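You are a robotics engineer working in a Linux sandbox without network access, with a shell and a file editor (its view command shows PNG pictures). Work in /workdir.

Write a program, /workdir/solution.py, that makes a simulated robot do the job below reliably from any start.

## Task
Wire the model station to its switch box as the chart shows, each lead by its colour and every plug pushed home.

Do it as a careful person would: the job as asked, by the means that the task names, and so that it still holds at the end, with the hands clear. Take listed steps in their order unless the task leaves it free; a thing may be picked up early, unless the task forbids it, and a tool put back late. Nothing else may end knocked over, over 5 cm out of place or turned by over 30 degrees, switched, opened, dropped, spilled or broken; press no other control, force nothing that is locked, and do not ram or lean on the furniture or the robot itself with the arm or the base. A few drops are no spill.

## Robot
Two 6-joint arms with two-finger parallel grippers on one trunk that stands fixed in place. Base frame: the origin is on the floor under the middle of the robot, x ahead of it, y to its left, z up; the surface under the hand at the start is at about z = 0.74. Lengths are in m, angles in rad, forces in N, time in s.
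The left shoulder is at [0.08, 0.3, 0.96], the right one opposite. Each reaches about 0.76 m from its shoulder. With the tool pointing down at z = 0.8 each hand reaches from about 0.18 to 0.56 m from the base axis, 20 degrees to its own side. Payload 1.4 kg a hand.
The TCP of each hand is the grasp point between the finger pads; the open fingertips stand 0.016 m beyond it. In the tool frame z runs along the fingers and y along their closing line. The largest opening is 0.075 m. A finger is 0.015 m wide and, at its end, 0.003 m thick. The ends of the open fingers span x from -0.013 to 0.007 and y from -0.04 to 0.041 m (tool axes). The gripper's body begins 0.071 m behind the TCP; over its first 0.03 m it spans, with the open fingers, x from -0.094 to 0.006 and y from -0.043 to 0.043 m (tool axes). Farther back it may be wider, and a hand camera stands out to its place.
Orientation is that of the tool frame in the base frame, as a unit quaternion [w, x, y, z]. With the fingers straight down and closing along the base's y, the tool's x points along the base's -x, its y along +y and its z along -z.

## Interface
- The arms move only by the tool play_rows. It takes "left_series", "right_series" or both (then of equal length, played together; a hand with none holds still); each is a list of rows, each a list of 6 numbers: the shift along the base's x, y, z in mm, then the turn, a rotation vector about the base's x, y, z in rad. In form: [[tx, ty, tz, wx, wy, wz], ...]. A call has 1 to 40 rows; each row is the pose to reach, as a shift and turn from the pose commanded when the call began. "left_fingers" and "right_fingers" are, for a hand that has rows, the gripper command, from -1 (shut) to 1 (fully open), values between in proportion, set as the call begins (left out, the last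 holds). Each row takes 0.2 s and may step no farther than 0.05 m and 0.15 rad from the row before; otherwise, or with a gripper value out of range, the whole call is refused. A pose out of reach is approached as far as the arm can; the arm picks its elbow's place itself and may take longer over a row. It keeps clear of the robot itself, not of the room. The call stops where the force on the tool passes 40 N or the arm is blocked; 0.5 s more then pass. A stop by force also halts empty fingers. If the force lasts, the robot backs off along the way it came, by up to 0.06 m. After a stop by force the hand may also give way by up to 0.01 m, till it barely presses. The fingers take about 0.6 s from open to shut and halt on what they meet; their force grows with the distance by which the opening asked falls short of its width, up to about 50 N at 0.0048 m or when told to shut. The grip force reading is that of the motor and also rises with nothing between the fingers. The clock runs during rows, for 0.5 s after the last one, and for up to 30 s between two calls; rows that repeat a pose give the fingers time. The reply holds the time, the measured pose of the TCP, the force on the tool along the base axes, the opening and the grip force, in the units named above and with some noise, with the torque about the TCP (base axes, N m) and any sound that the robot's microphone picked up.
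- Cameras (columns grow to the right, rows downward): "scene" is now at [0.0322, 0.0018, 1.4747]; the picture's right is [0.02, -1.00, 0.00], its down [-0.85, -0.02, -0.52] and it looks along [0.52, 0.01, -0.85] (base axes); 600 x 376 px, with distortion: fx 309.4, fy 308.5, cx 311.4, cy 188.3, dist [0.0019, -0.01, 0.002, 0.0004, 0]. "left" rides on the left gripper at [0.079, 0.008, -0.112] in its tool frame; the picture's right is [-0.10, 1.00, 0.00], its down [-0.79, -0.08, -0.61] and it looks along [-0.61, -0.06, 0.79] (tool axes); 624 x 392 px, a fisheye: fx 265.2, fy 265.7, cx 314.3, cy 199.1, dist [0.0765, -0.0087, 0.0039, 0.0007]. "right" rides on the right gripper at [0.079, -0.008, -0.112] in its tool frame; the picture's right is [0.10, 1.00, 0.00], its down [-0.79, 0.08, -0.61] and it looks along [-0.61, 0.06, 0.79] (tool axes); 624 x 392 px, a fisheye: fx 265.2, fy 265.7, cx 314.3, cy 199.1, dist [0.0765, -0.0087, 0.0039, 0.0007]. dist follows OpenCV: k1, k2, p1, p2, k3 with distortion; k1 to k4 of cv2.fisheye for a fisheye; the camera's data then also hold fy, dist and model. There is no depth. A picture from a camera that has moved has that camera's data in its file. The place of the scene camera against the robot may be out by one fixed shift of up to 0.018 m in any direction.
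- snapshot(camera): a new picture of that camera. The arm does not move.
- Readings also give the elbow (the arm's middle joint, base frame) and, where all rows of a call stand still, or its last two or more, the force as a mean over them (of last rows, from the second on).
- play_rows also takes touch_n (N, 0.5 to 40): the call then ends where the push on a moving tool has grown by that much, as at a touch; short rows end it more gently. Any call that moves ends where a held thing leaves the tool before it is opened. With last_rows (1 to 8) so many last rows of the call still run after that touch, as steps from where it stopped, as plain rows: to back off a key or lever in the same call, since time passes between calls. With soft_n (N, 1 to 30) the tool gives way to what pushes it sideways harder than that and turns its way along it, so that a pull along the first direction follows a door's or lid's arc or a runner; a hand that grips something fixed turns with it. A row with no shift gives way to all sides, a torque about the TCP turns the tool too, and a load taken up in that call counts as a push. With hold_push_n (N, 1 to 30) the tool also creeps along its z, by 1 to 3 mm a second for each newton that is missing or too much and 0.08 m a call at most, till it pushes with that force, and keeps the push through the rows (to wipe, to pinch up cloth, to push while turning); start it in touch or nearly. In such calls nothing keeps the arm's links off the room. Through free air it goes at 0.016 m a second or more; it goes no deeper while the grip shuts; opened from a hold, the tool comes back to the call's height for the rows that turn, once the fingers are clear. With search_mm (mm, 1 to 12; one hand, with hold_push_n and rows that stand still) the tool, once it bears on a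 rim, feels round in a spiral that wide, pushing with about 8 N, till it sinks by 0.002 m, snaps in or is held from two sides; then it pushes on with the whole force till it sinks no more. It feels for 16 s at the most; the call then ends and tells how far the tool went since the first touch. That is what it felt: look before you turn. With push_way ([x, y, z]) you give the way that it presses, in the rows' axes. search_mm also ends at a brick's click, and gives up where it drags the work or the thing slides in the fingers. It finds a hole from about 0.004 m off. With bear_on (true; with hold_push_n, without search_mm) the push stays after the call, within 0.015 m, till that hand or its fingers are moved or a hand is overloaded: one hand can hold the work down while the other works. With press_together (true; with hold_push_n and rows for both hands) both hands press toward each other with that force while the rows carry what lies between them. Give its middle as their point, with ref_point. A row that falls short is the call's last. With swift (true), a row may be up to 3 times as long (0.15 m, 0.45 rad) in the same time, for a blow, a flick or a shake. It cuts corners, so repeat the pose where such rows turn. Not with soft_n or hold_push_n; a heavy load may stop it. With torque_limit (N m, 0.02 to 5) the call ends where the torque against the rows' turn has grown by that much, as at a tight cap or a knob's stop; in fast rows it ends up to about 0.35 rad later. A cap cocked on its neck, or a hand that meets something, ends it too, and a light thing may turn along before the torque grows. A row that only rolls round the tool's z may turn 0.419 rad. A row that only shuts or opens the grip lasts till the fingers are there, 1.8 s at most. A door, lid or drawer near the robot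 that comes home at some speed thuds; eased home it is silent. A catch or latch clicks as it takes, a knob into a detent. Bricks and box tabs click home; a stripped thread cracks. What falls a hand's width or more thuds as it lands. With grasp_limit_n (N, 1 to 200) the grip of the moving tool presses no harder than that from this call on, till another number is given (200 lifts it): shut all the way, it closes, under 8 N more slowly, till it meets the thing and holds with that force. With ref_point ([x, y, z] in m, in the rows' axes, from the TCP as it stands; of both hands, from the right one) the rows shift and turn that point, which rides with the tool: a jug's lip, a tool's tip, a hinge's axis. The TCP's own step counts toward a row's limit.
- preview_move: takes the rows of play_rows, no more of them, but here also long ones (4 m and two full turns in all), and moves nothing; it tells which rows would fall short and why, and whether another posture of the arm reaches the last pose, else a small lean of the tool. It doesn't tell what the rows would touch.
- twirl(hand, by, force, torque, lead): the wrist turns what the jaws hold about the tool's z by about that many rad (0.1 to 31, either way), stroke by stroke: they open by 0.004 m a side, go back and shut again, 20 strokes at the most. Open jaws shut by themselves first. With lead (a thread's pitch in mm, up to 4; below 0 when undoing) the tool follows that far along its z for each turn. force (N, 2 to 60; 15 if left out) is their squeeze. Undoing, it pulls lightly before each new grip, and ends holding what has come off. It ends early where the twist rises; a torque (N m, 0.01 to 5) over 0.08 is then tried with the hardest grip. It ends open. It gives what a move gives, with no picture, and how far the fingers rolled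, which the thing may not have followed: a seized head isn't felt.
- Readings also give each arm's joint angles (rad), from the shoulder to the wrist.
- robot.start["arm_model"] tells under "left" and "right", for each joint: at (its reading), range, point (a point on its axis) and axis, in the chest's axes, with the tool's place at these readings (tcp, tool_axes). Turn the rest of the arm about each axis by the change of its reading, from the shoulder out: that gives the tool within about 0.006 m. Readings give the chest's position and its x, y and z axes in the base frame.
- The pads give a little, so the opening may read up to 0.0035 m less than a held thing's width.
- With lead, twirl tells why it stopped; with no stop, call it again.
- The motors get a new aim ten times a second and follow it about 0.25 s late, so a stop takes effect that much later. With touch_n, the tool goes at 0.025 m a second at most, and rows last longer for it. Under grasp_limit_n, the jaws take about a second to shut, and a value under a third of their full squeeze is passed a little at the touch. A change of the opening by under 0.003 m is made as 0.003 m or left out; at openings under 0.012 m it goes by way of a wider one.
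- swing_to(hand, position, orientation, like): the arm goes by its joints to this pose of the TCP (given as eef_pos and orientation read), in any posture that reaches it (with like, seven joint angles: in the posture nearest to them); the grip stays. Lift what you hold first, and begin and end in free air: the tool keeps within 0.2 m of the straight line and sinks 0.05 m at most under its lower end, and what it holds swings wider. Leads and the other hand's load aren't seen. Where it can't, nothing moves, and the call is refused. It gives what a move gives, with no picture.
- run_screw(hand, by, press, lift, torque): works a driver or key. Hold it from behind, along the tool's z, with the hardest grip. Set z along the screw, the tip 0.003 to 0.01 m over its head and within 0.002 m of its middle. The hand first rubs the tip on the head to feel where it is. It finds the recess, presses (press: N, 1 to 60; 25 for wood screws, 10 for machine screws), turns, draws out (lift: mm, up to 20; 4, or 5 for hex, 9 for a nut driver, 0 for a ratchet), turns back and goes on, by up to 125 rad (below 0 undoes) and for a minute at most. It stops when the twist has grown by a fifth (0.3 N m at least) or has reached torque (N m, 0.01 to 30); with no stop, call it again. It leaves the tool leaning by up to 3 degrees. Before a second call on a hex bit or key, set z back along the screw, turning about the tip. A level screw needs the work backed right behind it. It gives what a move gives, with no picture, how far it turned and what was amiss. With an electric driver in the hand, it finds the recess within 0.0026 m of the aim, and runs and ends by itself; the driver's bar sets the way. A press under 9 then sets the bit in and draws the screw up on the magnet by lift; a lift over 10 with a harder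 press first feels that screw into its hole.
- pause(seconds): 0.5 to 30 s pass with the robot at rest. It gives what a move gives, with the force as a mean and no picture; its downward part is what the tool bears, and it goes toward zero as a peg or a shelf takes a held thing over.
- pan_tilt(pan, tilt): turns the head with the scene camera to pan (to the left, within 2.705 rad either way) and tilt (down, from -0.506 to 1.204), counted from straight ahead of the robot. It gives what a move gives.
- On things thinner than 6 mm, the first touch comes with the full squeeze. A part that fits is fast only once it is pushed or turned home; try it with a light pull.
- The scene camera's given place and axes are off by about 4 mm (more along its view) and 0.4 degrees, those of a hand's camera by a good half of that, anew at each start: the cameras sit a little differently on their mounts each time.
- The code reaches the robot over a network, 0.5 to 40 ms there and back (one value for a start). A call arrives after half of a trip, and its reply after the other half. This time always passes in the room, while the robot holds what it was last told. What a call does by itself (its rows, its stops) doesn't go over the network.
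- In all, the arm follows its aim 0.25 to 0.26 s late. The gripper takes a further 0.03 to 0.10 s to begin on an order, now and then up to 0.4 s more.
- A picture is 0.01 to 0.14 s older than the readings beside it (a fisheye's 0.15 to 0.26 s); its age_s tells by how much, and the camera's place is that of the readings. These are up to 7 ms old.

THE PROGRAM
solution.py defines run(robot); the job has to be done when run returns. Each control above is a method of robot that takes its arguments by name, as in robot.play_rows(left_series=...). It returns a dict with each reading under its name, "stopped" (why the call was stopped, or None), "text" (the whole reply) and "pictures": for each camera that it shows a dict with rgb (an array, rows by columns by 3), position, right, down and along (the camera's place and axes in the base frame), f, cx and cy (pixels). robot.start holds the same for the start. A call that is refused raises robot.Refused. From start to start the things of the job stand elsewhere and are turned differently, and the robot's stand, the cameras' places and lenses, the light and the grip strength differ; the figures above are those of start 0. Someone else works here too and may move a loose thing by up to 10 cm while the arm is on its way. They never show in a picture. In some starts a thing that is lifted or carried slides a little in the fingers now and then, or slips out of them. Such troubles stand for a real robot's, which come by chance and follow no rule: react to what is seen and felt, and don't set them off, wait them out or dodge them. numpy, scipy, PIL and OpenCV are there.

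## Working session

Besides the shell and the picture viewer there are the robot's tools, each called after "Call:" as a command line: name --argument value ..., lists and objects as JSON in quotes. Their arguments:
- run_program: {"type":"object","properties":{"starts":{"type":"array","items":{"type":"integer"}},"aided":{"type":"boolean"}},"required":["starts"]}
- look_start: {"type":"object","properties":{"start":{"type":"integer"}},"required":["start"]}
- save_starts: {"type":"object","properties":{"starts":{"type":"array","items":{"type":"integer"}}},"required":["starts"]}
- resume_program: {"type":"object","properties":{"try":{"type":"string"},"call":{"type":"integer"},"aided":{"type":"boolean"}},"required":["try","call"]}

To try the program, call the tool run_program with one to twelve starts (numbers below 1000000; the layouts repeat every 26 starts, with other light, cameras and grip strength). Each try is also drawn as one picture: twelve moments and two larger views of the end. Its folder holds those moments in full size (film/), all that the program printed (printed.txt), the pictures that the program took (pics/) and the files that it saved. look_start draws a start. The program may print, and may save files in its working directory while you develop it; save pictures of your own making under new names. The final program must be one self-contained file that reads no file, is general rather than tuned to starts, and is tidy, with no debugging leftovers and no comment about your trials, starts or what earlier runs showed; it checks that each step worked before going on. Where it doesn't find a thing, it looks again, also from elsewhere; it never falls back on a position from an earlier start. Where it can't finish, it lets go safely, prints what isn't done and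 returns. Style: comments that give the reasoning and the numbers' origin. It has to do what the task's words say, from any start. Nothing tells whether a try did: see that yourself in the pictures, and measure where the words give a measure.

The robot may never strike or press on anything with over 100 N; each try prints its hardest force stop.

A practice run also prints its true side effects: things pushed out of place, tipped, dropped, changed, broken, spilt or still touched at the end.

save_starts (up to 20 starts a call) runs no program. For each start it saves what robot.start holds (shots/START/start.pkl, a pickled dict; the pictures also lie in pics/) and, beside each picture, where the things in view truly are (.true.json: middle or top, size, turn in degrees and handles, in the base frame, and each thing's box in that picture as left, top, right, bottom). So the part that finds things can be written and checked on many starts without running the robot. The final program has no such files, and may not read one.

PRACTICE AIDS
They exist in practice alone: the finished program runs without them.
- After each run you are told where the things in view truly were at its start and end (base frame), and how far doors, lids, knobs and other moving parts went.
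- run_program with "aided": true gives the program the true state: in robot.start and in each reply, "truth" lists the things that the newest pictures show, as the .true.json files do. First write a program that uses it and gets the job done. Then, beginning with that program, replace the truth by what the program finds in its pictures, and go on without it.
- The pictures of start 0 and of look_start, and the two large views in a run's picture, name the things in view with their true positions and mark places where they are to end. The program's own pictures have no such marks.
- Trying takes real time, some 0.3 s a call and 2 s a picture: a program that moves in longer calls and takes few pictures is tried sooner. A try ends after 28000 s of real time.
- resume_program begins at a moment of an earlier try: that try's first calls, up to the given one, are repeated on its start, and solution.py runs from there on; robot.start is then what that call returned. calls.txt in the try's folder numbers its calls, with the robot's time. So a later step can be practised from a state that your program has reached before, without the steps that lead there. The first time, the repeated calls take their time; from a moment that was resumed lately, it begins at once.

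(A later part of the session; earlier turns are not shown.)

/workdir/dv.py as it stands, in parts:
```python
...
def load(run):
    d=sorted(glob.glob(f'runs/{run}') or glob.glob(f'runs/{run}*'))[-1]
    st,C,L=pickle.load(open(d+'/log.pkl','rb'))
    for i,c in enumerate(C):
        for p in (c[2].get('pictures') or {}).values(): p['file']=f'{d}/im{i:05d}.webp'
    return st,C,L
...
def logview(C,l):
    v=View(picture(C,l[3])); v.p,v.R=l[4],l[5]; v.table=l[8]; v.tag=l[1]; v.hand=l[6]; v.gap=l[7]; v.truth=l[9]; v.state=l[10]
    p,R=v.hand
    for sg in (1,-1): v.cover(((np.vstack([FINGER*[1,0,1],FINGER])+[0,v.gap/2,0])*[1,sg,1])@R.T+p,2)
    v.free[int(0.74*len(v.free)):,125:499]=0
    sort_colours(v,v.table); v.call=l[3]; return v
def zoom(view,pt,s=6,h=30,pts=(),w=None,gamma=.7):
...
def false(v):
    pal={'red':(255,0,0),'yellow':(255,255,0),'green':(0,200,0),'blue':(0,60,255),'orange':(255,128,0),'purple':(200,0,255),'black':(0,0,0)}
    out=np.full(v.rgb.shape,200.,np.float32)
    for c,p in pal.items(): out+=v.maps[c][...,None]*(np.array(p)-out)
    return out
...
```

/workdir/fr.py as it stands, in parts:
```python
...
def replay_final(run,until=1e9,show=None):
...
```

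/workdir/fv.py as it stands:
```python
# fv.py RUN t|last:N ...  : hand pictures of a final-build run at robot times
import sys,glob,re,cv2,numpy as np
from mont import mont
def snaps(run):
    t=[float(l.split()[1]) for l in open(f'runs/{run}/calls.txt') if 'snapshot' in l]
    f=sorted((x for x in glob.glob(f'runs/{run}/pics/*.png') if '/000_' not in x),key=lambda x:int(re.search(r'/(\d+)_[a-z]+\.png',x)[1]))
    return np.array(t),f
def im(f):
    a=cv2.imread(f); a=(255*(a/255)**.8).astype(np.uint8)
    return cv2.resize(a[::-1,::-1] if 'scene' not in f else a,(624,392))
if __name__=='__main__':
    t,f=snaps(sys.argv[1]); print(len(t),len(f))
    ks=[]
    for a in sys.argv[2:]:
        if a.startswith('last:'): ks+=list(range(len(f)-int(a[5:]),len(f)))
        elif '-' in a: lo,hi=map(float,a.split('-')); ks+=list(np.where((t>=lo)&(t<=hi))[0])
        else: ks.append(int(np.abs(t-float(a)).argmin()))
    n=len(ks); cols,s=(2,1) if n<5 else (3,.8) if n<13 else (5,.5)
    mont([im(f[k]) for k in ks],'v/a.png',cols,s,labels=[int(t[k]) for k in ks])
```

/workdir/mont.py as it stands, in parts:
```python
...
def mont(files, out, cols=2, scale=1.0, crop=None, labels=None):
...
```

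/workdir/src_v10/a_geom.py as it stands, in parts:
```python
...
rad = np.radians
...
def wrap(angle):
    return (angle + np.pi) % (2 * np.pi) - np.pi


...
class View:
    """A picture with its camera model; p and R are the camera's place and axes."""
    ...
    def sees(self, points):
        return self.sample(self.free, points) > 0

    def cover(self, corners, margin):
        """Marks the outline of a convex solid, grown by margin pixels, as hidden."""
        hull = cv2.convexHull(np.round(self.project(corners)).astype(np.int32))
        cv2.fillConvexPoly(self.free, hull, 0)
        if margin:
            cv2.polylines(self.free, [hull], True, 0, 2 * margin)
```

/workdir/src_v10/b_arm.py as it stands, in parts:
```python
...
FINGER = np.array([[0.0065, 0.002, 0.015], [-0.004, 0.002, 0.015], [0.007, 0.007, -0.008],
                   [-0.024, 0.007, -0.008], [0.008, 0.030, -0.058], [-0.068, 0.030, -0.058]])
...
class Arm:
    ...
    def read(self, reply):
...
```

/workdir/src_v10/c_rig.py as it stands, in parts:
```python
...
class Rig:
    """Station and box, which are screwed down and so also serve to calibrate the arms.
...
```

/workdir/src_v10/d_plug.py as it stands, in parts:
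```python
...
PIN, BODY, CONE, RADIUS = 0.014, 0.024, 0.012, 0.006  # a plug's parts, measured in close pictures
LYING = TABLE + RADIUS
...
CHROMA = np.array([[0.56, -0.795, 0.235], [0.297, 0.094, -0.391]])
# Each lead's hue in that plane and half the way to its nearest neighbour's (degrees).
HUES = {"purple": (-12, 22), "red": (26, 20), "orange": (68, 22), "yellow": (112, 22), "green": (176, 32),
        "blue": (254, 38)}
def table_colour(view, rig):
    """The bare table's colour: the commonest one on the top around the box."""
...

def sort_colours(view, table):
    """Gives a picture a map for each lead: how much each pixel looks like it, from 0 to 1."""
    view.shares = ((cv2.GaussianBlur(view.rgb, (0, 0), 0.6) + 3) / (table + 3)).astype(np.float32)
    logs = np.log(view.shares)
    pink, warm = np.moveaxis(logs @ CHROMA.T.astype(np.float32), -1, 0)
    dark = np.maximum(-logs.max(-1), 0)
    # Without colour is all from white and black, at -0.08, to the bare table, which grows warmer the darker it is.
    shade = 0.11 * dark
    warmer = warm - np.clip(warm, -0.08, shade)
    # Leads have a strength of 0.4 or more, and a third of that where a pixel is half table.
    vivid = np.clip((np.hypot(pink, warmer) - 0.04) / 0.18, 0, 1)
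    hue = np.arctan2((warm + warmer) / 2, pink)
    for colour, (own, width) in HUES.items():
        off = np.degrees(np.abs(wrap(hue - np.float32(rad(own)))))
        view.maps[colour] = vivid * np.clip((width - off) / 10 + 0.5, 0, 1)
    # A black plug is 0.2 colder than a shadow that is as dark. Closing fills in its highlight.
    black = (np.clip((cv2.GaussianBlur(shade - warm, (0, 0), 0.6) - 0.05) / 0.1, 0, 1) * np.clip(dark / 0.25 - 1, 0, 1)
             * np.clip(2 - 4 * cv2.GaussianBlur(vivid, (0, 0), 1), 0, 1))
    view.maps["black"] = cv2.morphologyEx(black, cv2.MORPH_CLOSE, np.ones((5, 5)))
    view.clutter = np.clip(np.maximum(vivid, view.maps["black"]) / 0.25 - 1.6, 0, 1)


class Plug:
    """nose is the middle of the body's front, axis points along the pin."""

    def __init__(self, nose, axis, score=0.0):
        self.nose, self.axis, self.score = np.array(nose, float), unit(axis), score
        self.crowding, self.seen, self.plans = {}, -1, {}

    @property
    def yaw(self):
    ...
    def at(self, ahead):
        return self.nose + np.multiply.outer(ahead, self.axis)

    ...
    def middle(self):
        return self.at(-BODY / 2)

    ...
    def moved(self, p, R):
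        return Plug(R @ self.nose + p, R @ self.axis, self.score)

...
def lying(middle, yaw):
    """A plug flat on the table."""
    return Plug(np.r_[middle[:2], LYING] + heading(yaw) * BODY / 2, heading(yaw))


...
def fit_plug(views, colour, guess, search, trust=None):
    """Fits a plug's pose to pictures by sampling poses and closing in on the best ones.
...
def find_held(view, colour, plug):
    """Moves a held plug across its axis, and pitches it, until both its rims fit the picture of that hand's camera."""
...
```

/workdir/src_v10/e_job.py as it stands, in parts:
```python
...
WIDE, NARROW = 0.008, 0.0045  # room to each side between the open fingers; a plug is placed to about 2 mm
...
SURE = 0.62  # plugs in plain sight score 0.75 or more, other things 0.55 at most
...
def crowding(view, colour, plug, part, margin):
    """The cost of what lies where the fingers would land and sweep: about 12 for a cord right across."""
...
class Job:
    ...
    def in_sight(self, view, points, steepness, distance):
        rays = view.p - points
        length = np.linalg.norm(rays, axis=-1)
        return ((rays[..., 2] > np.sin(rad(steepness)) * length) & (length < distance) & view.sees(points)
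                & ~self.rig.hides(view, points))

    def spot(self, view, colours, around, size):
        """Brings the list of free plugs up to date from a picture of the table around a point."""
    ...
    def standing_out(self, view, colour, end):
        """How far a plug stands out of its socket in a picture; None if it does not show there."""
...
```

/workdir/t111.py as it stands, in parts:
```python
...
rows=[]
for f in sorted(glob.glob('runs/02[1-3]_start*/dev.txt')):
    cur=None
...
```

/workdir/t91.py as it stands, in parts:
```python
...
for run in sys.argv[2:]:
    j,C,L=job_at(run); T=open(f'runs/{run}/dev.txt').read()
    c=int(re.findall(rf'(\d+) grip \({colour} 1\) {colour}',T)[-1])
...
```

```bash
cd /workdir && cat > t122.py <<'E'
# dataset for the black map
from dv import *
import re
D=[]
for d in sorted(glob.glob('runs/02[0-3]_start*')):
    run=d[5:]
    try: st,C,L=load(run)
    except Exception as e: print(run,e); continue
    V={l[3]:l for l in L if l[0]=='view'}
    lines=open(d+'/dev.txt').read().split('\n')
    grips=[(int(s.split()[0]),s.split()[4],k) for k,s in enumerate(lines) if re.match(r'\d+ grip \(',s)]
    items={}
    def add(c,kind,plug):
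        l=V[c]; (side,p),=C[c][2]['pictures'].items()
        it=items.setdefault(c,dict(run=run,call=c,kind=kind,pic={k:v for k,v in p.items() if k!='rgb'},l=l[:9]+(None,l[10]),true=[]))
        if plug is not None: it['true'].append((plug.nose,plug.axis))
    # initial places by consensus of this run's own detections
    det=[]
    for s in lines[:grips[0][2]]:
        if ' spot black' in s: det+=[tuple(map(float,m)) for m in re.findall(r'\(\[(\S+) (\S+) \S+\] (\S+) (\S+)',s)]
    for c in V:
        if c<grips[0][0]: add(c,'first',None)
    for n,(c,col,k) in enumerate(grips):
        if col!='black': continue
        m=[re.match(r'(\d+) plug \[(\S+) (\S+) (\S+)\] \[(\S+) (\S+)\] \S+ (\S+)',s) for s in lines[k:k+5]]; m=[x for x in m if x]
        if not m or float(m[0][7])<.45: continue
        m=m[0]; plug=lying(np.array([float(m[2]),float(m[3])]),rad(float(m[5])))
        for cc in V:
            if n and grips[n-1][0]<cc<c and V[cc][7]>.06: add(cc,'survey',plug)
            elif c<=cc<int(m[1]): add(cc,'low' if cc==int(m[1])-1 else 'hover',plug)
    lastblack=max([g[0] for g in grips if g[1]=='black'] or [1e9])
    for cc in [cc for cc in V if cc>lastblack and V[cc][7]>.06][::3]: add(cc,'none',None)
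    for it in items.values(): it['det']=det
    D+=items.values()
# layout consensus
lay={}
for it in D: lay.setdefault(int(it['run'][9:])%26,{})[it['run']]=it['det']
cons={}
for k,r in sorted(lay.items()):
    a=np.array(sum(r.values(),[])); out=[]
    for _ in range(2):
        if not len(a): break
        w=[a[np.hypot(*(a[:,:2]-x[:2]).T)<.014,3].__pow__(4).sum() for x in a]; x=a[np.argmax(w)]; near=np.hypot(*(a[:,:2]-x[:2]).T)<.016
        out.append(np.median(a[near],0)); a=a[~near]
    cons[k]=out; print(k,np.round(out,3).tolist(),round(np.hypot(*(out[0]-out[-1])[:2]),3))
for it in D:
    del it['det']
    if it['kind']=='first':
        for x in cons[int(it['run'][9:])%26]: p=lying(x[:2],rad(x[2])); it['true'].append((p.nose,p.axis))
pickle.dump(D,open('blk.pkl','wb')); print(len(D),{k:sum(i['kind']==k for i in D) for k in ('first','survey','hover','low','none')})
E
time python t122.py
```

```text
0 [[0.348, -0.187, 79.5, 0.91], [0.308, -0.18, 79.0, 0.92]] 0.04
1 [[0.411, -0.285, 50.5, 0.78], [0.38, -0.26, 51.0, 0.75]] 0.039
2 [[0.474, -0.114, 74.0, 0.945], [0.512, -0.125, 74.5, 0.85]] 0.039
3 [[0.363, -0.266, 70.0, 0.555], [0.397, -0.286, 65.5, 0.47]] 0.039
4 [[0.403, -0.257, 104.0, 0.935], [0.442, -0.247, 104.0, 0.96]] 0.04
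5 [[0.374, -0.268, 110.0, 0.81], [0.411, -0.254, 111.0, 0.81]] 0.039
6 [[0.383, -0.336, 81.0, 0.84], [0.345, -0.331, 86.0, 0.76]] 0.039
7 [[0.455, -0.247, 92.0, 0.845], [0.416, -0.247, 91.5, 0.875]] 0.039
8 [[0.315, -0.374, 77.5, 0.805], [0.354, -0.382, 78.0, 0.72]] 0.04
9 [[0.343, -0.335, 88.5, 0.73], [0.383, -0.335, 88.0, 0.715]] 0.04
10 [[0.438, -0.235, 75.5, 0.795], [0.398, -0.224, 76.5, 0.76]] 0.041
11 [[0.372, -0.224, 68.0, 0.805], [0.409, -0.239, 68.5, 0.71]] 0.04
12 [[0.262, -0.23, 121.0, 0.73], [0.295, -0.209, 121.0, 0.7]] 0.04
13 [[0.409, -0.203, 85.5, 0.725], [0.449, -0.206, 85.0, 0.695]] 0.04
14 [[0.45, -0.338, 105.0, 0.79], [0.411, -0.35, 107.0, 0.67]] 0.041
15 [[0.351, -0.373, 72.0, 0.865], [0.388, -0.386, 72.0, 0.825]] 0.04
16 [[0.318, -0.281, 83.0, 0.69], [0.357, -0.286, 82.5, 0.58]] 0.04
17 [[0.378, -0.311, 96.0, 0.95], [0.417, -0.31, 91.0, 0.955]] 0.039
18 [[0.381, -0.463, 65.0, 0.76], [0.345, -0.446, 65.0, 0.765]] 0.04
19 [[0.321, -0.354, 93.0, 0.75], [0.36, -0.352, 92.0, 0.74]] 0.04
20 [[0.326, -0.227, 95.5, 0.645], [0.367, -0.223, 96.0, 0.61]] 0.041
21 [[0.459, -0.166, 105.5, 0.81], [0.496, -0.156, 102.0, 0.77]] 0.039
22 [[0.473, -0.243, 76.0, 0.85], [0.434, -0.233, 75.0, 0.87]] 0.04
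23 [[0.544, -0.36, 100.0, 0.755], [0.505, -0.367, 100.0, 0.85]] 0.04
24 [[0.52, -0.227, 96.0, 0.74], [0.48, -0.234, 98.0, 0.68]] 0.04
25 [[0.343, -0.335, 87.0, 0.645], [0.304, -0.333, 88.0, 0.525]] 0.039
1540 {'first': 522, 'survey': 211, 'hover': 108, 'low': 108, 'none': 591}
real	0m3.881s
user	0m3.788s
sys	0m0.143s
```

```bash
cd /workdir && cat > blk.py <<'E'
from dv import *
cv2.setNumThreads(1)
D=pickle.load(open('blk.pkl','rb'))
st0=pickle.load(open('shots/0/start.pkl','rb'))
class R_: start=st0
def NOTE(*a): pass
J=Job(R_); J.rig=Rig(J.arms)
def getview(it):
    l=it['l']; v=View({**it['pic'],'rgb':cv2.imread(it['pic']['file'])[...,::-1]}); v.p,v.R=l[4],l[5]; v.table=l[8]
    p,R=l[6]
    for sg in (1,-1): v.cover(((np.vstack([FINGER*[1,0,1],FINGER])+[0,l[7]/2,0])*[1,sg,1])@R.T+p,2)
    v.free[int(0.74*len(v.free)):,125:499]=0
    J.rig.state=l[10]
    return v
def visible(v,it):
    return [p for p in (Plug(*t) for t in it['true']) if J.in_sight(v,p.at(np.array([.004,-.012,-BODY-.006])),25 if it['kind'] in ('first','survey') else 10,.38).all()]
old_sort=sort_colours
G=lambda a,s: cv2.GaussianBlur(a,(0,0),s)
exec(open('blk_new.py').read())
E
cat > blk_new.py <<'E'
def chroma(shares):
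    logs=np.log(shares); pink,warm=np.moveaxis(logs@CHROMA.T.astype(np.float32),-1,0)
    dark=np.maximum(-logs.max(-1),0)
    warmer=warm-np.clip(warm,-0.08,0.11*dark)
    return warm,dark,np.clip((np.hypot(pink,warmer)-0.04)/0.18,0,1)
def A(view,table,s=1.5):
    old_sort(view,table)
    warm,dark,vivid=chroma(view.shares); w2,d2,v2=chroma(G(view.shares,s))
    black=np.clip((0.11*dark-np.minimum(G(warm,.6),w2)-0.05)/0.1,0,1)*np.clip(dark/.25-1,0,1)*np.clip(2-4*np.minimum(G(vivid,1),v2*1.5),0,1)
    view.maps['black']=cv2.morphologyEx(black,cv2.MORPH_CLOSE,np.ones((5,5)))
def B(view,table):
    old_sort(view,table)
    warm,dark,vivid=chroma(view.shares); w2,d2,v2=chroma(G(view.shares,1.5))
    luma=view.shares@np.float32([.3,.59,.11])
    rel=luma/cv2.morphologyEx(luma,cv2.MORPH_CLOSE,np.ones((35,35)))
    black=np.clip((0.55-rel)/0.25,0,1)*np.clip(2-4*np.minimum(G(vivid,1),v2*1.5),0,1)
    view.maps['black']=black
E
cat > t123.py <<'E'
from blk import *
kind=sys.argv[1]; sl=slice(*map(int,sys.argv[2].split(':'))); fs=[globals()[n] for n in sys.argv[3:]]
ims=[];labs=[]
for run in sorted({i['run'] for i in D})[sl]:
    for it in [i for i in D if i['run']==run and i['kind']==kind][(kind=='first'):]:
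        v=getview(it); P=visible(v,it)
        if P:
            h=26 if kind in('first','survey') else 39; s=78/h
            z=lambda g: cv2.resize(zoom(v,P[0].middle,3,h,gamma=g),(130,130),interpolation=cv2.INTER_AREA)
            ims.append(z(.8)); labs.append(run[9:]); rgb=v.rgb
            for f in fs:
                v.rgb=rgb; f(v,v.table); v.rgb=false(v); ims.append(z(1)); labs.append('')
            break
mont(ims,'v/a.png',12,1,labels=labs)
E
time python t123.py first 0:30 old_sort A B
```

```text
real	0m6.860s
user	0m6.524s
sys	0m0.481s
```

View /workdir/v/a.png

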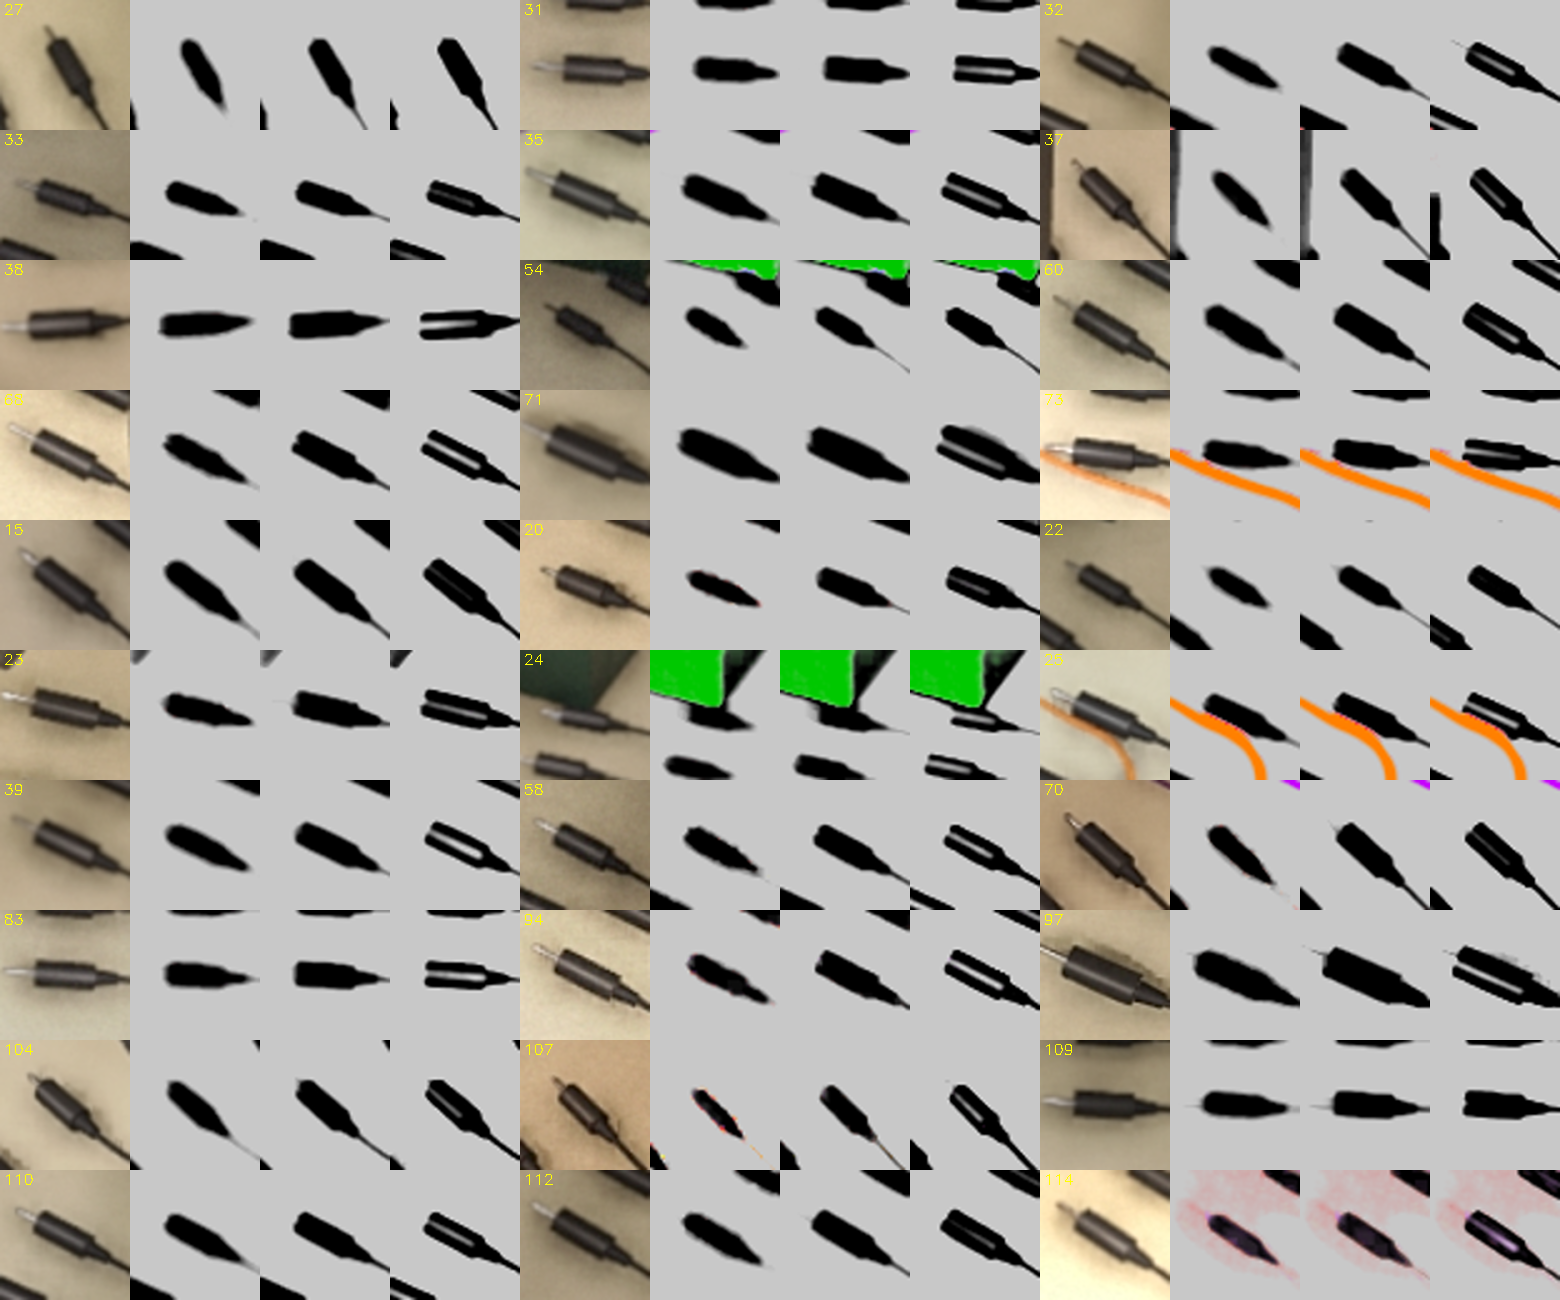

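```bash
cd /workdir && cat >> blk_new.py <<'E'
def Cc(view,table,close=3,lo=0.5):
    old_sort(view,table)
    warm,dark,vivid=chroma(view.shares); w2,d2,v2=chroma(G(view.shares,1.5))
    luma=view.shares@np.float32([.3,.59,.11])
    rel=luma/cv2.morphologyEx(luma,cv2.MORPH_CLOSE,np.ones((35,35)))
    cold=np.clip((0.11*dark-np.minimum(G(warm,.6),w2)-0.05)/0.1,0,1)*np.clip(dark/.25-1,0,1)
    black=np.maximum(cold,np.clip((lo-rel)/0.2,0,1))*np.clip(2-4*np.minimum(G(vivid,1),v2*1.5),0,1)
    view.maps['black']=cv2.morphologyEx(black,cv2.MORPH_CLOSE,np.ones((close,close)))
def Dd(view,table):
    old_sort(view,table)
    warm,dark,vivid=chroma(view.shares); w2,d2,v2=chroma(G(view.shares,2))
    black=np.clip((0.11*dark-w2-0.05)/0.1,0,1)*np.clip(dark/.25-1,0,1)*np.clip(2-6*v2,0,1)
    view.maps['black']=cv2.morphologyEx(black,cv2.MORPH_CLOSE,np.ones((3,3)))
def Ee(view,table):
    old_sort(view,table)
    warm,dark,vivid=chroma(view.shares); w2,d2,v2=chroma(G(view.shares,2))
    black=np.clip((0.11*dark-np.minimum(G(warm,.6),w2)-0.05)/0.1,0,1)*np.clip(dark/.25-1,0,1)*np.clip(2-4*np.minimum(G(vivid,1),v2*2),0,1)
    view.maps['black']=cv2.morphologyEx(black,cv2.MORPH_CLOSE,np.ones((3,3)))
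E
cat > t124.py <<'E'
from blk import *
from multiprocessing import Pool
names=sys.argv[1:]
def work(it):
    v=getview(it); P=visible(v,it); out=[]
    for n in names:
        globals()[n](v,v.table)
        if it['kind'] in ('hover','low'):
            for p in P:
                q=fit_plug([v],'black',p,(0.006,0.005,1e-4,0.1,1e-3),(0.03,0.03,1e-4,0.5,1e-3))
                out.append((n,it['kind'],q.score,it['run'],it['call'],q.nose,q.axis))
            continue
        d=it['l'][6][1]@np.array([-np.sin(rad(15)),0,np.cos(rad(15))]); c=v.p+d*(LYING-v.p[2])/d[2]
        J.loose['black']=[]; J.spot(v,['black'],c,0.5); T=[Plug(*t) for t in it['true']]
        for q in J.loose['black']:
            if it['kind']!='survey' and all(np.linalg.norm(q.middle-p.middle)>.016 for p in T): out.append((n,'fp_'+it['kind'],q.score,it['run'],it['call'],q.nose,q.axis))
        for p in P:
            if np.abs(p.middle-c)[:2].max()<.22:
                q=[q for q in J.loose['black'] if np.linalg.norm(q.middle-p.middle)<.016]
                out.append((n,it['kind'],q[0].score if q else 0,it['run'],it['call'],p.nose,p.axis))
                if q and q[0].axis@p.axis<.8: out.append((n,'flip',q[0].score,it['run'],it['call'],p.nose,p.axis))
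    return out
if __name__=='__main__':
    its=[i for k,i in enumerate(D) if i['kind']!='none' and (i['kind']!='first' or i['l'][2]=='right' or k%2) or i['kind']=='none' and k%2]
    R=sum(Pool(2).map(work,its,8),[])
    for n in names:
        pickle.dump([r for r in R if r[0]==n],open(f'v/res_{n}.pkl','wb')); print(n)
        for k in ('first','survey','hover','low'):
            s=np.array([r[2] for r in R if r[:2]==(n,k)]); print('  ',k,len(s),np.percentile(s,[0,2,5,10,25,50]).round(2),(s>SURE).mean().round(2))
        for k in ('flip','fp_first','fp_none'):
            s=np.array([r[2] for r in R if r[:2]==(n,k)]); print('  ',k,len(s),np.sort(s)[::-1][:8].round(2))
E
time python t124.py old_sort A Cc Dd Ee
```

```text
multiprocessing.pool.RemoteTraceback: 
"""
Traceback (most recent call last):
  File "/workdir/t124.py", line 14, in work
    J.loose['black']=[]; J.spot(v,['black'],c,0.5); T=[Plug(*t) for t in it['true']]
                         ~~~~~~^^^^^^^^^^^^^^^^^^^
  File "<string>", line 369, in spot
NameError: name 'NOTE' is not defined
"""

The above exception was the direct cause of the following exception:

Traceback (most recent call last):
  File "/workdir/t124.py", line 25, in <module>
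    R=sum(Pool(2).map(work,its,8),[])
          ~~~~~~~~~~~^^^^^^^^^^^^
NameError: name 'NOTE' is not defined

real	0m35.757s
user	1m8.093s
sys	0m1.849s
```

```bash
cd /workdir && echo "def NOTE(*a): pass" >> dv.py && time python t124.py old_sort A Cc Dd Ee
```

```text
Still running in the background as job /tmp/bash_jobs.1000/3c4fd7d5e9a6 (pid 11190).
```

```bash
cat /tmp/bash_jobs.1000/3c4fd7d5e9a6/stdout
```

```text
old_sort
   first 268 [0.   0.14 0.52 0.58 0.67 0.78] 0.85
   survey 148 [0.   0.   0.   0.   0.53 0.71] 0.67
   hover 108 [0.57 0.63 0.68 0.75 0.84 0.91] 0.98
   low 108 [0.33 0.43 0.52 0.69 0.79 0.84] 0.93
   flip 1 [0.82]
   fp_first 3 [0.61 0.42 0.41]
   fp_none 8 [0.53 0.53 0.5  0.48 0.47 0.46 0.45 0.41]
A
   first 268 [0.   0.59 0.72 0.8  0.88 0.93] 0.97
   survey 148 [0.   0.56 0.67 0.7  0.84 0.91] 0.97
   hover 108 [0.75 0.76 0.81 0.9  0.94 0.97] 1.0
   low 108 [0.45 0.55 0.69 0.79 0.85 0.89] 0.95
   flip 0 []
   fp_first 9 [0.93 0.9  0.87 0.62 0.49 0.43 0.42 0.42]
   fp_none 11 [0.52 0.5  0.49 0.49 0.48 0.45 0.45 0.45]
Cc
   first 268 [0.42 0.63 0.74 0.84 0.91 0.96] 0.98
   survey 148 [0.   0.66 0.77 0.87 0.92 0.96] 0.98
   hover 108 [0.59 0.65 0.75 0.81 0.87 0.97] 0.98
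   low 108 [0.52 0.68 0.73 0.76 0.83 0.89] 0.98
   flip 0 []
   fp_first 16 [0.62 0.62 0.61 0.55 0.52 0.52 0.51 0.5 ]
   fp_none 58 [0.83 0.82 0.81 0.79 0.78 0.77 0.77 0.76]
Dd
   first 268 [0.   0.47 0.65 0.77 0.86 0.92] 0.96
   survey 148 [0.   0.6  0.68 0.71 0.85 0.9 ] 0.97
   hover 108 [0.55 0.77 0.79 0.88 0.93 0.97] 0.99
   low 108 [0.43 0.5  0.69 0.78 0.84 0.88] 0.95
   flip 0 []
   fp_first 4 [0.49 0.44 0.42 0.41]
   fp_none 11 [0.52 0.51 0.51 0.5  0.49 0.45 0.45 0.45]
Ee
   first 268 [0.   0.6  0.78 0.82 0.89 0.94] 0.97
   survey 148 [0.   0.56 0.7  0.72 0.86 0.92] 0.97
   hover 108 [0.78 0.79 0.81 0.89 0.94 0.98] 1.0
   low 108 [0.52 0.56 0.72 0.8  0.85 0.89] 0.96
   flip 0 []
   fp_first 4 [0.51 0.51 0.49 0.41]
   fp_none 11 [0.53 0.51 0.5  0.5  0.49 0.47 0.45 0.43]
```

```bash
cd /workdir && cat > t125.py <<'E'
from blk import *
RA=pickle.load(open('v/res_A.pkl','rb')); RE=pickle.load(open('v/res_Ee.pkl','rb'))
sel=sorted([r for r in RA if r[1][:2]=='fp'],key=lambda r:-r[2])[:4]+sorted([r for r in RE if r[1][:2]=='fp'],key=lambda r:-r[2])[:4]+sorted([r for r in RE if r[1][:2]!='fp'],key=lambda r:r[2])[:16]
ims=[];labs=[]
for r in sel:
    it=[i for i in D if (i['run'],i['call'])==r[3:5]][0]; v=getview(it); p=Plug(r[5],r[6]); h=45 if r[1] in('low','hover') else 26
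    z=lambda g: cv2.resize(zoom(v,p.middle,3,h,gamma=g),(130,130),interpolation=cv2.INTER_AREA)
    ims.append(z(.8)); labs.append(f'{r[3][9:]} {r[1][:4]} {r[2]:.2f}'); rgb=v.rgb
    for f in (old_sort,Ee):
        v.rgb=rgb; f(v,v.table); v.rgb=false(v); ims.append(z(1)); labs.append('')
mont(ims,'v/a.png',12,1,labels=labs)
E
python t125.py
```

```text
(no output)
```

View /workdir/v/a.png

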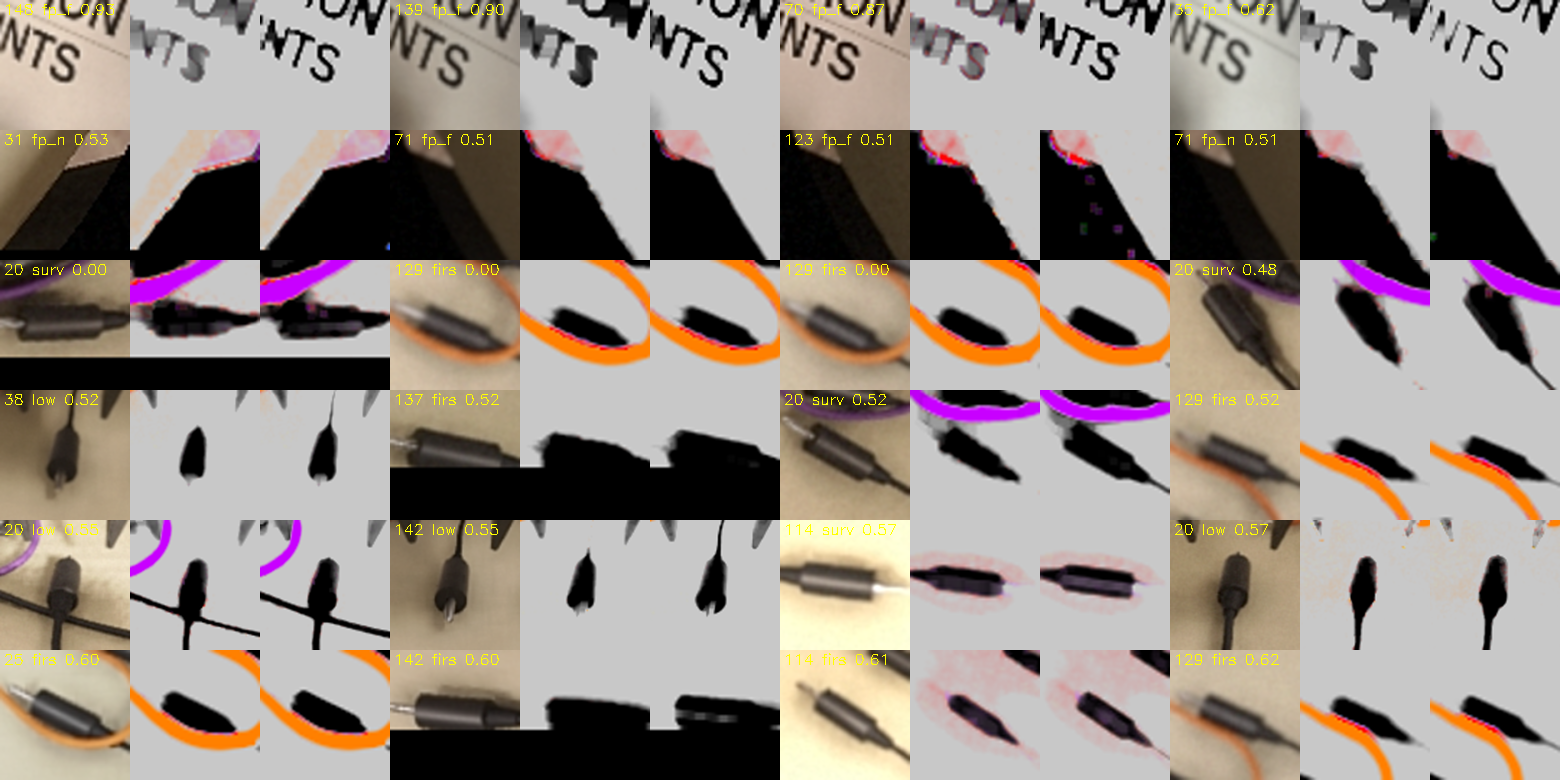

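```bash
cd /workdir && grep -n "class Rig" -A75 src/c_rig.py; grep -n '"black"' src/[a-e]_*.py; python - <<'E'
import pickle,json,numpy as np
lay=json.load(open('/workdir/lay.json'))
for n in ('A','Cc','Ee'):
  for r in sorted([r for r in pickle.load(open(f'/workdir/v/res_{n}.pkl','rb')) if r[1][:2]=='fp'],key=lambda r:-r[2])[:10]:
    print(n,r[3],round(r[2],2),np.round(r[5][:2]-.012*r[6][:2]-lay[str(int(r[3][9:])%26)],3))
E
```

```text
125:class Rig:
126-    """Station and box, which are screwed down and so also serve to calibrate the arms.
127-
128-    One Kalman filter holds their poses and both arms' errors; every picture that shows them improves it.
129-    """
130-
131-    GAP = 0.105  # from the box's front to the station's, as built; refined by the filter
132-    # What the model of an arm leaves unexplained in one picture (m, rad).
133-    UNEXPLAINED = np.array([0.0007] * 3 + [0.0025] * 3)
134-
135-    def __init__(self, arms):
136-        self.arms = arms
137-        # Measures taken from the hands' pictures.
138-        self.station = Unit(pitch=0.062, socket_z=0.0575, width=0.454, height=0.085, depth=0.13)
139-        self.box = Unit(pitch=0.042, socket_z=0.018, width=0.316, height=0.0334, depth=0.0445)
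140-        self.front, self.box_front, self.box_top = Face(self.station), Face(self.box), Face(self.box, top=True)
141-        self.front.sketch(labels=True)
142-        self.box_front.sketch(labels=False)
143-        # The scene camera places both to 15 mm and 1 degree, and much better against each other.
144-        both, each = np.diag([0.015, 0.015, 0.02]) ** 2, np.diag([0.002, 0.002, 0.005]) ** 2
145-        self.information = np.diag(np.r_[np.ones(6), Arm.SPREAD, Arm.SPREAD] ** -2.0)
146-        self.information[:6, :6] = np.linalg.inv(np.block([[both + each, both], [both, both + each]]))
147-        self.state = np.r_[np.zeros(6), Arm.MEAN, Arm.MEAN]
148-
149-    @property
150-    def state(self):
151-        return np.r_[self.station.pose, self.box.pose, self.arms[0].errors, self.arms[1].errors]
152-
153-    @state.setter
154-    def state(self, x):
155-        self.station.pose, self.box.pose, self.arms[0].errors, self.arms[1].errors = np.split(x.copy(), [3, 6, 24])
156-
157-    def distance(self, points):
158-        """Of points from the station, the models on its top, the chart behind it, the box, and the lugs of both."""
159-        local = self.station.local(points)
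160-        # From and to in depth, half the width, and height, as measured in the hands' pictures.
161-        blocks = [((0.0, 0.13), 0.227, 0.085), ((0.012, 0.13), 0.22, 0.17), ((0.13, 0.45), 0.18, 0.4),
162-                  ((-self.GAP, -0.06), 0.158, 0.034), ((-0.093, -0.072), 0.18, 0.005), ((0.054, 0.105), 0.25, 0.005)]
163-        outside = [np.maximum([x0, -half, -1] - local, local - [x1, half, top]) for (x0, x1), half, top in blocks]
164-        return np.linalg.norm(np.maximum(outside, 0), axis=-1).min(0)
165-
166-    def hides(self, view, points):
167-        """Whether the rig covers points near the table or stands between them and a camera."""
168-        rays = view.p - points
169-        rays = rays / rays[..., 2:]
170-        return np.any([self.distance(points + rays * height) < 0.002 for height in (0, 0.026, 0.075, 0.15)], 0)
171-
172-    def locate(self, view):
173-        """The station's pose in a scene picture, coarse to fine, and how well it fits."""
174-        best, pose = -1.0, np.array([0.52, 0.0, 0.0])
175-        for depth, turn, count, sideways in ((0.20, 0.4, (41, 11), 0.3), (0.008, 0.05, (9, 11), 0.015)):
176-            start = pose
177-            for dx in np.linspace(-depth, depth, count[0]):
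178-                for yaw in np.linspace(-turn, turn, count[1]):
179-                    trial = start + [dx, 0, yaw]
180-                    score, shift = self.front.slide(view, trial, sideways, 0)
181-                    if score > best:
182-                        best, pose = score, np.r_[self.station.world(shift, trial)[:2], trial[2]]
183-        return pose, best
184-
185-    def set(self, pose):
186-        self.station.pose = pose.copy()
187-        self.box.pose = np.r_[self.station.world([-self.GAP, 0, 0])[:2], pose[2]]
188-
189-    def lock(self, arm, view):
190-        """First contact of an uncalibrated camera, which may be 6 degrees and 2 cm off, with the rig."""
191-        middle = self.station.socket(3)
192-        ray = unit(middle - view.p)
193-
194-        def aim(sideways, upward):
195-            score, shift = self.front.slide(view, self.station.pose, sideways, upward)
196-            seen = unit(self.station.world(self.station.local(middle) + shift) - view.p)
197-            view.R = rotm(np.cross(seen, ray)) @ view.R
198-            return score, view.p, view.R
199-
200-        _, p, R = aim(0, 0.06)
src/d_plug.py:48:    view.maps["black"] = cv2.morphologyEx(black, cv2.MORPH_CLOSE, np.ones((5, 5)))
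src/d_plug.py:49:    view.clutter = np.clip(np.maximum(vivid, view.maps["black"]) / 0.25 - 1.6, 0, 1)
src/d_plug.py:195:    share[~view.sees(points)] = 0.4 if colour == "black" else 0
src/d_plug.py:212:        if colour == "black":  # much else is black, but is larger or has no cord
src/d_plug.py:226:    own = -logs.max(-1) if colour == "black" else 1.5 * logs @ (heading(rad(HUES[colour][0]))[:2] @ CHROMA)
src/e_job.py:7:         "orange": (5, "CABIN"), "black": (6, "STATION"), "purple": (7, "POINTS")}
src/e_job.py:13:ORDER = [(colour, end) for colour in ("purple", "black", "orange", "red", "yellow", "green", "blue") for end in (0, 1)]
src/e_job.py:15:FLIPPING = ("purple", "black", "red", "green")  # their sockets on the station do not draw their loops outward
src/e_job.py:496:        return (colour == "black" or self.wrong_end(colour, plug) or plug.axis @ twin.axis < 0.7 or twin.middle[0] < 0.3
A 023_start148 0.93 [ 0.275 -0.204]
A 023_start139 0.9 [ 0.241 -0.207]
A 021_start70 0.87 [ 0.272 -0.209]
A 020_start35 0.62 [ 0.236 -0.212]
A 020_start31 0.52 [-0.294  0.119]
A 023_start151 0.5 [-0.287  0.047]
A 020_start68 0.49 [-0.275  0.068]
A 020_start71 0.49 [-0.287 -0.056]
A 020_start31 0.49 [-0.294  0.119]
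A 023_start132 0.48 [-0.301  0.103]
Cc 022_start114 0.83 [-0.046  0.096]
Cc 022_start129 0.82 [-0.066  0.094]
Cc 021_start97 0.81 [-0.047  0.12 ]
Cc 023_start137 0.79 [-0.059  0.112]
Cc 023_start151 0.78 [-0.053  0.098]
Cc 023_start151 0.77 [-0.055  0.129]
Cc 022_start123 0.77 [-0.055 -0.087]
Cc 020_start31 0.76 [-0.063  0.101]
Cc 021_start20 0.75 [-0.04   0.102]
Cc 023_start144 0.75 [-0.057  0.077]
Ee 020_start31 0.53 [-0.294  0.119]
Ee 020_start71 0.51 [-0.285 -0.058]
Ee 022_start123 0.51 [-0.286 -0.061]
Ee 020_start71 0.51 [-0.287 -0.058]
Ee 021_start25 0.5 [-0.293 -0.11 ]
Ee 023_start132 0.5 [-0.3    0.103]
Ee 020_start31 0.49 [-0.294  0.119]
Ee 020_start68 0.49 [-0.275  0.067]
Ee 023_start151 0.47 [-0.288  0.047]
Ee 023_start151 0.45 [-0.29   0.164]
```

```bash
cd /workdir && python - <<'E'
s=open('src/d_plug.py').read()
a=s.index('def sort_colours'); b=s.index('class Plug:')
s=s[:a]+'''def colouring(shares):
    """For each pixel: how dark it is, how warm, how vivid from 0 to 1, and its hue."""
    logs = np.log(shares)
    pink, warm = np.moveaxis(logs @ CHROMA.T.astype(np.float32), -1, 0)
    dark = np.maximum(-logs.max(-1), 0)
    # Without colour is all from white and black, at -0.08, to the bare table in shade.
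    warmer = warm - np.clip(warm, -0.08, SHADE * dark)
    # Leads have a strength of 0.4 or more, and a third of that where a pixel is half table.
    return dark, warm, np.clip((np.hypot(pink, warmer) - 0.04) / 0.18, 0, 1), np.arctan2((warm + warmer) / 2, pink)


def sort_colours(view, table):
    """Gives a picture a map for each lead: how much each pixel looks like it, from 0 to 1."""
    view.shares = ((cv2.GaussianBlur(view.rgb, (0, 0), 0.6) + 3) / (table + 3)).astype(np.float32)
    dark, warm, vivid, hue = colouring(view.shares)
    for colour, (own, width) in HUES.items():
        off = np.degrees(np.abs(wrap(hue - np.float32(rad(own)))))
        view.maps[colour] = vivid * np.clip((width - off) / 10 + 0.5, 0, 1)
    # A camera smears colour more than brightness, which tints a black edge brown; blurring both alike undoes that.
    _, soft_warm, soft_vivid, _ = colouring(cv2.GaussianBlur(view.shares, (0, 0), 2))
    tinted = np.minimum(cv2.GaussianBlur(vivid, (0, 0), 1), 2 * soft_vivid)
    colder = SHADE * dark - np.minimum(cv2.GaussianBlur(warm, (0, 0), 0.6), soft_warm)
    # A black plug is 0.2 colder than a shadow that is as dark. Closing fills in its highlight.
    black = np.clip(colder / 0.1 - 0.5, 0, 1) * np.clip(dark / 0.25 - 1, 0, 1) * np.clip(2 - 4 * tinted, 0, 1)
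    view.maps["black"] = cv2.morphologyEx(black, cv2.MORPH_CLOSE, np.ones((3, 3)))
    view.clutter = np.clip(np.maximum(vivid, view.maps["black"]) / 0.25 - 1.6, 0, 1)


'''+s[b:]
s=s.replace("""# Each lead's hue in that plane""","""SHADE = 0.11  # by so much, for each unit of the logarithm that the table is darker
# Each lead's hue in that plane""")
open('src/d_plug.py','w').write(s)
E
cat > t126.py <<'E'
# inspection (standing_out) and crowding, old against new map
import dv
from dv import *
from multiprocessing import Pool
import re
cv2.setNumThreads(1)
g=dict(vars(dv)); s=open('src_v10/d_plug.py').read(); exec(s[s.index('def sort_colours'):s.index('class Plug:')],g); old=g['sort_colours']
got=[]
dv.NOTE=lambda *a: got.append(a)
def work(run):
    st,C,L=load(run); V={l[3]:l for l in L if l[0]=='view'}; out=[]
    class R_: start=st
    j=Job(R_); j.rig=Rig(j.arms); T=open(f'runs/{run}/dev.txt').read()
    for c,col,e in re.findall(r'(?m)^(\d+) inspect (black) (\d)',T):
        l=V[int(c)-1]; v=logview(C,l); v.tracked=0; j.rig.state=l[10]; r=[]
        for f in (old,sort_colours):
            f(v,v.table); j.standing_out(v,col,int(e)); r+=[got[-1][3][0],got[-1][4]]
        out.append(('i'+e,run,c,*r))
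    for c,col,x,y,yaw in re.findall(r'(?m)^(\d+) grip \(\w+ \d\) (\w+) .*? (?:True|False) \[(\S+) (\S+) \S+\] (\S+)',T):
        l=V.get(int(c)-1)
        if l and l[7]>.06:
            v=logview(C,l); p=lying(np.array([x,y],float),rad(float(yaw))); r=[]
            if v.sees(p.middle[None])[0] and np.linalg.norm(v.p-p.middle)<.3:
                for f in (old,sort_colours): f(v,v.table); r.append(crowding(v,col,p,'body',WIDE))
                out.append(('c',run,c,*r,col,p.middle))
    return out
if __name__=='__main__':
    R=sum(Pool(2).map(work,[d[5:] for d in sorted(glob.glob('runs/02[1-3]_start*'))]),[])
    for k in ('i0','i1'):
        a=np.array([r[3:] for r in R if r[0]==k]); print(k,len(a)); print(np.percentile(a,[0,5,25,50,75,95,100],axis=0).T.round(2))
    a=[r for r in R if r[0]=='c']; print(len(a)); sel=[r for r in a if abs(r[3]-r[4])>.7]; print([(r[1][9:],r[5],round(r[3],1),round(r[4],1)) for r in sel])
    ims=[]
    for r in sel[:18]:
        st,C,L=load(r[1]); v=logview(C,[l for l in L if l[0]=='view' and l[3]==int(r[2])-1][0]); ims.append(zoom(v,r[6],2,32)); v.rgb=false(v); ims.append(zoom(v,r[6],2,32,gamma=1))
    mont(ims,'v/a.png',12)
E
time python t126.py
```

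```text
i0 42
[[0.   0.   0.   0.   0.   0.5  1.  ]
 [0.   0.54 0.76 0.84 0.87 0.91 0.94]
 [0.   0.   0.   0.   0.   0.   0.  ]
 [0.   0.64 0.87 0.93 0.94 0.96 0.96]]
i1 48
[[ 0.    0.    0.5   1.    1.5   2.    2.5 ]
 [-0.    0.    0.82  0.88  0.91  0.95  0.97]
 [ 0.    0.    0.    0.5   0.5   1.32  1.5 ]
 [-0.01  0.    0.91  0.94  0.95  0.96  0.98]]
559
[('20', 'black', 0.0, 1.3), ('22', 'purple', 0.0, 1.2), ('97', 'purple', 2.3, 3.1), ('132', 'purple', 3.9, 8.2), ('134', 'purple', 2.9, 3.7), ('137', 'purple', 0.0, 2.0), ('144', 'purple', 0.1, 2.1), ('145', 'purple', 0.8, 1.9)]
real	0m51.307s
user	1m28.877s
sys	0m2.758s
```

View /workdir/v/a.png

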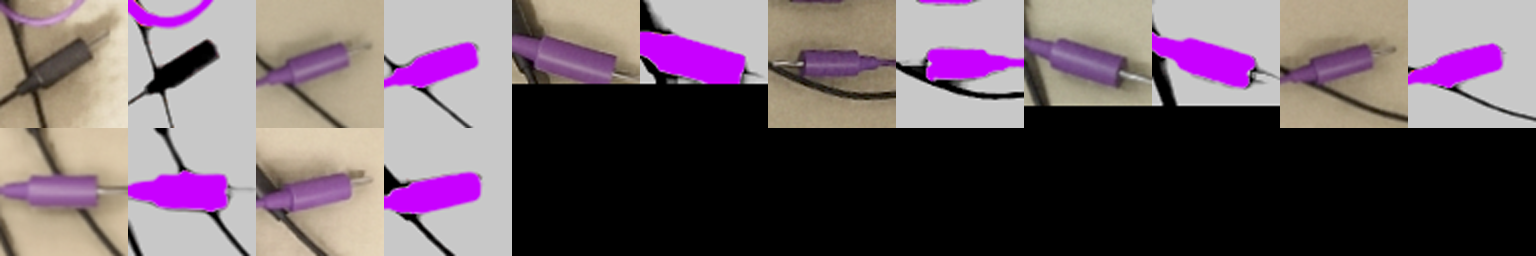

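```bash
cd /workdir && cat > t127.py <<'E'
import dv
from dv import *
from multiprocessing import Pool
import re
cv2.setNumThreads(1)
g=dict(vars(dv)); s=open('src_v10/d_plug.py').read(); exec(s[s.index('def sort_colours'):s.index('class Plug:')],g); old=g['sort_colours']
def work(run):
    st,C,L=load(run); V={l[3]:l for l in L if l[0]=='view'}; out=[]
    for h in [l for l in L if l[0]=='held' and l[2]=='black']:
        l=V[h[3]]; v=logview(C,l); p=Plug(h[4],h[5]).moved(*l[6]); r=[]
        for f in (old,sort_colours): f(v,v.table); r.append(find_held(v,'black',p))
        out.append((run,np.linalg.norm(r[0].nose-r[1].nose)*1000,np.degrees(r[0].pitch-r[1].pitch)))
    return out
if __name__=='__main__':
    R=sum(Pool(2).map(work,[d[5:] for d in sorted(glob.glob('runs/02[1-3]_start*'))]),[])
    print(len(R),[r for r in R if r[1]>.3 or abs(r[2])>1])
E
python t127.py; cat runs/02[23]_start*/dev.txt | grep " inspect " | awk '$7>0.3{gsub(/\[/,"",$5); k=$3 $4; h[k" "($5+0)]++} END{for(x in h) print x,h[x]}' | sort | awk '{if($1!=p)printf "\n%s:",$1; p=$1; printf " %s=%s",$2,$3}'
```

```text
122 [('021_start70', np.float64(0.3535533905932663), np.float64(0.0)), ('021_start83', np.float64(0.35355339059320856), np.float64(0.0)), ('021_start97', np.float64(1.6770509831248126), np.float64(0.0)), ('022_start110', np.float64(0.3535533905932283), np.float64(0.0)), ('022_start110', np.float64(1.4999999999999918), np.float64(0.0)), ('022_start112', np.float64(0.4999999999999999), np.float64(0.0)), ('022_start112', np.float64(0.559016994374955), np.float64(0.0)), ('022_start120', np.float64(0.5590169943748478), np.float64(0.0)), ('022_start123', np.float64(0.35355339059327445), np.float64(0.0)), ('023_start131', np.float64(0.5590169943749207), np.float64(0.0)), ('023_start142', np.float64(0.3535533905933252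), np.float64(0.0))]

black0: 0=21 0.5=4
black1: 0=1 0.5=3 1=6 1.5=8 2=6 2.5=1
blue0: 0=25
blue1: 0=2 1=13 1.5=9 2=1
green0: 0=25
green1: 0=25
orange0: 0=24 0.5=1
orange1: 0=25 8=1
purple0: 0=25
purple1: 0=25
red0: 0=23
red1: 0=25
yellow0: 0=20 0.5=4 1.5=1 3=1
yellow1: 0=25
```

```bash
cd /workdir && cat > t128.py <<'E'
# collects the final inspection views
from fr import *
import re
out={}
def pack(v,tint,state): return dict(rgb=cv2.imencode('.png',v.rgb.astype(np.uint8))[1],p=v.p,R=v.R,f=v.f,c=v.c,k=v.k,free=cv2.imencode('.png',v.free)[1],table=tint,state=state)
for run in ('024_start176','028_start184','028_start202','024_start164','024_start172','024_start175'):
    rig,V=replay_final(run); tint={}; res=[]
    for v in V[-60:]:
        t=table_colour(v,rig); tint[v.arm.side]=tint.get(v.arm.side) if t is None else t
        res=res+[pack(v,tint[v.arm.side],v.state)] if v.p[2]>.95 else []
    out[run]=res; print(run,len(res),flush=True)
for d in sorted(glob.glob('runs/02[0-3]_start*')):
    run=d[5:]; st,C,L=load(run); V={l[3]:l for l in L if l[0]=='view'}
    cs=sorted({int(c)-1 for c in re.findall(r'(?m)^(\d+) inspect',open(d+'/dev.txt').read())})
    out[run]=[pack(logview(C,V[c]),V[c][8],V[c][10]) for c in cs if c>len(C)-40]
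pickle.dump(out,open('insp.pkl','wb'))
E
time python t128.py; ls -la insp.pkl
```

```text
024_start176 7
028_start184 7
028_start202 7
024_start164 7
024_start172 7
024_start175 7
-rw-r--r-- 1 agent agent 128161512 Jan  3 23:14 insp.pkl
real	1m54.395s
user	1m49.882s
sys	0m3.645s
```

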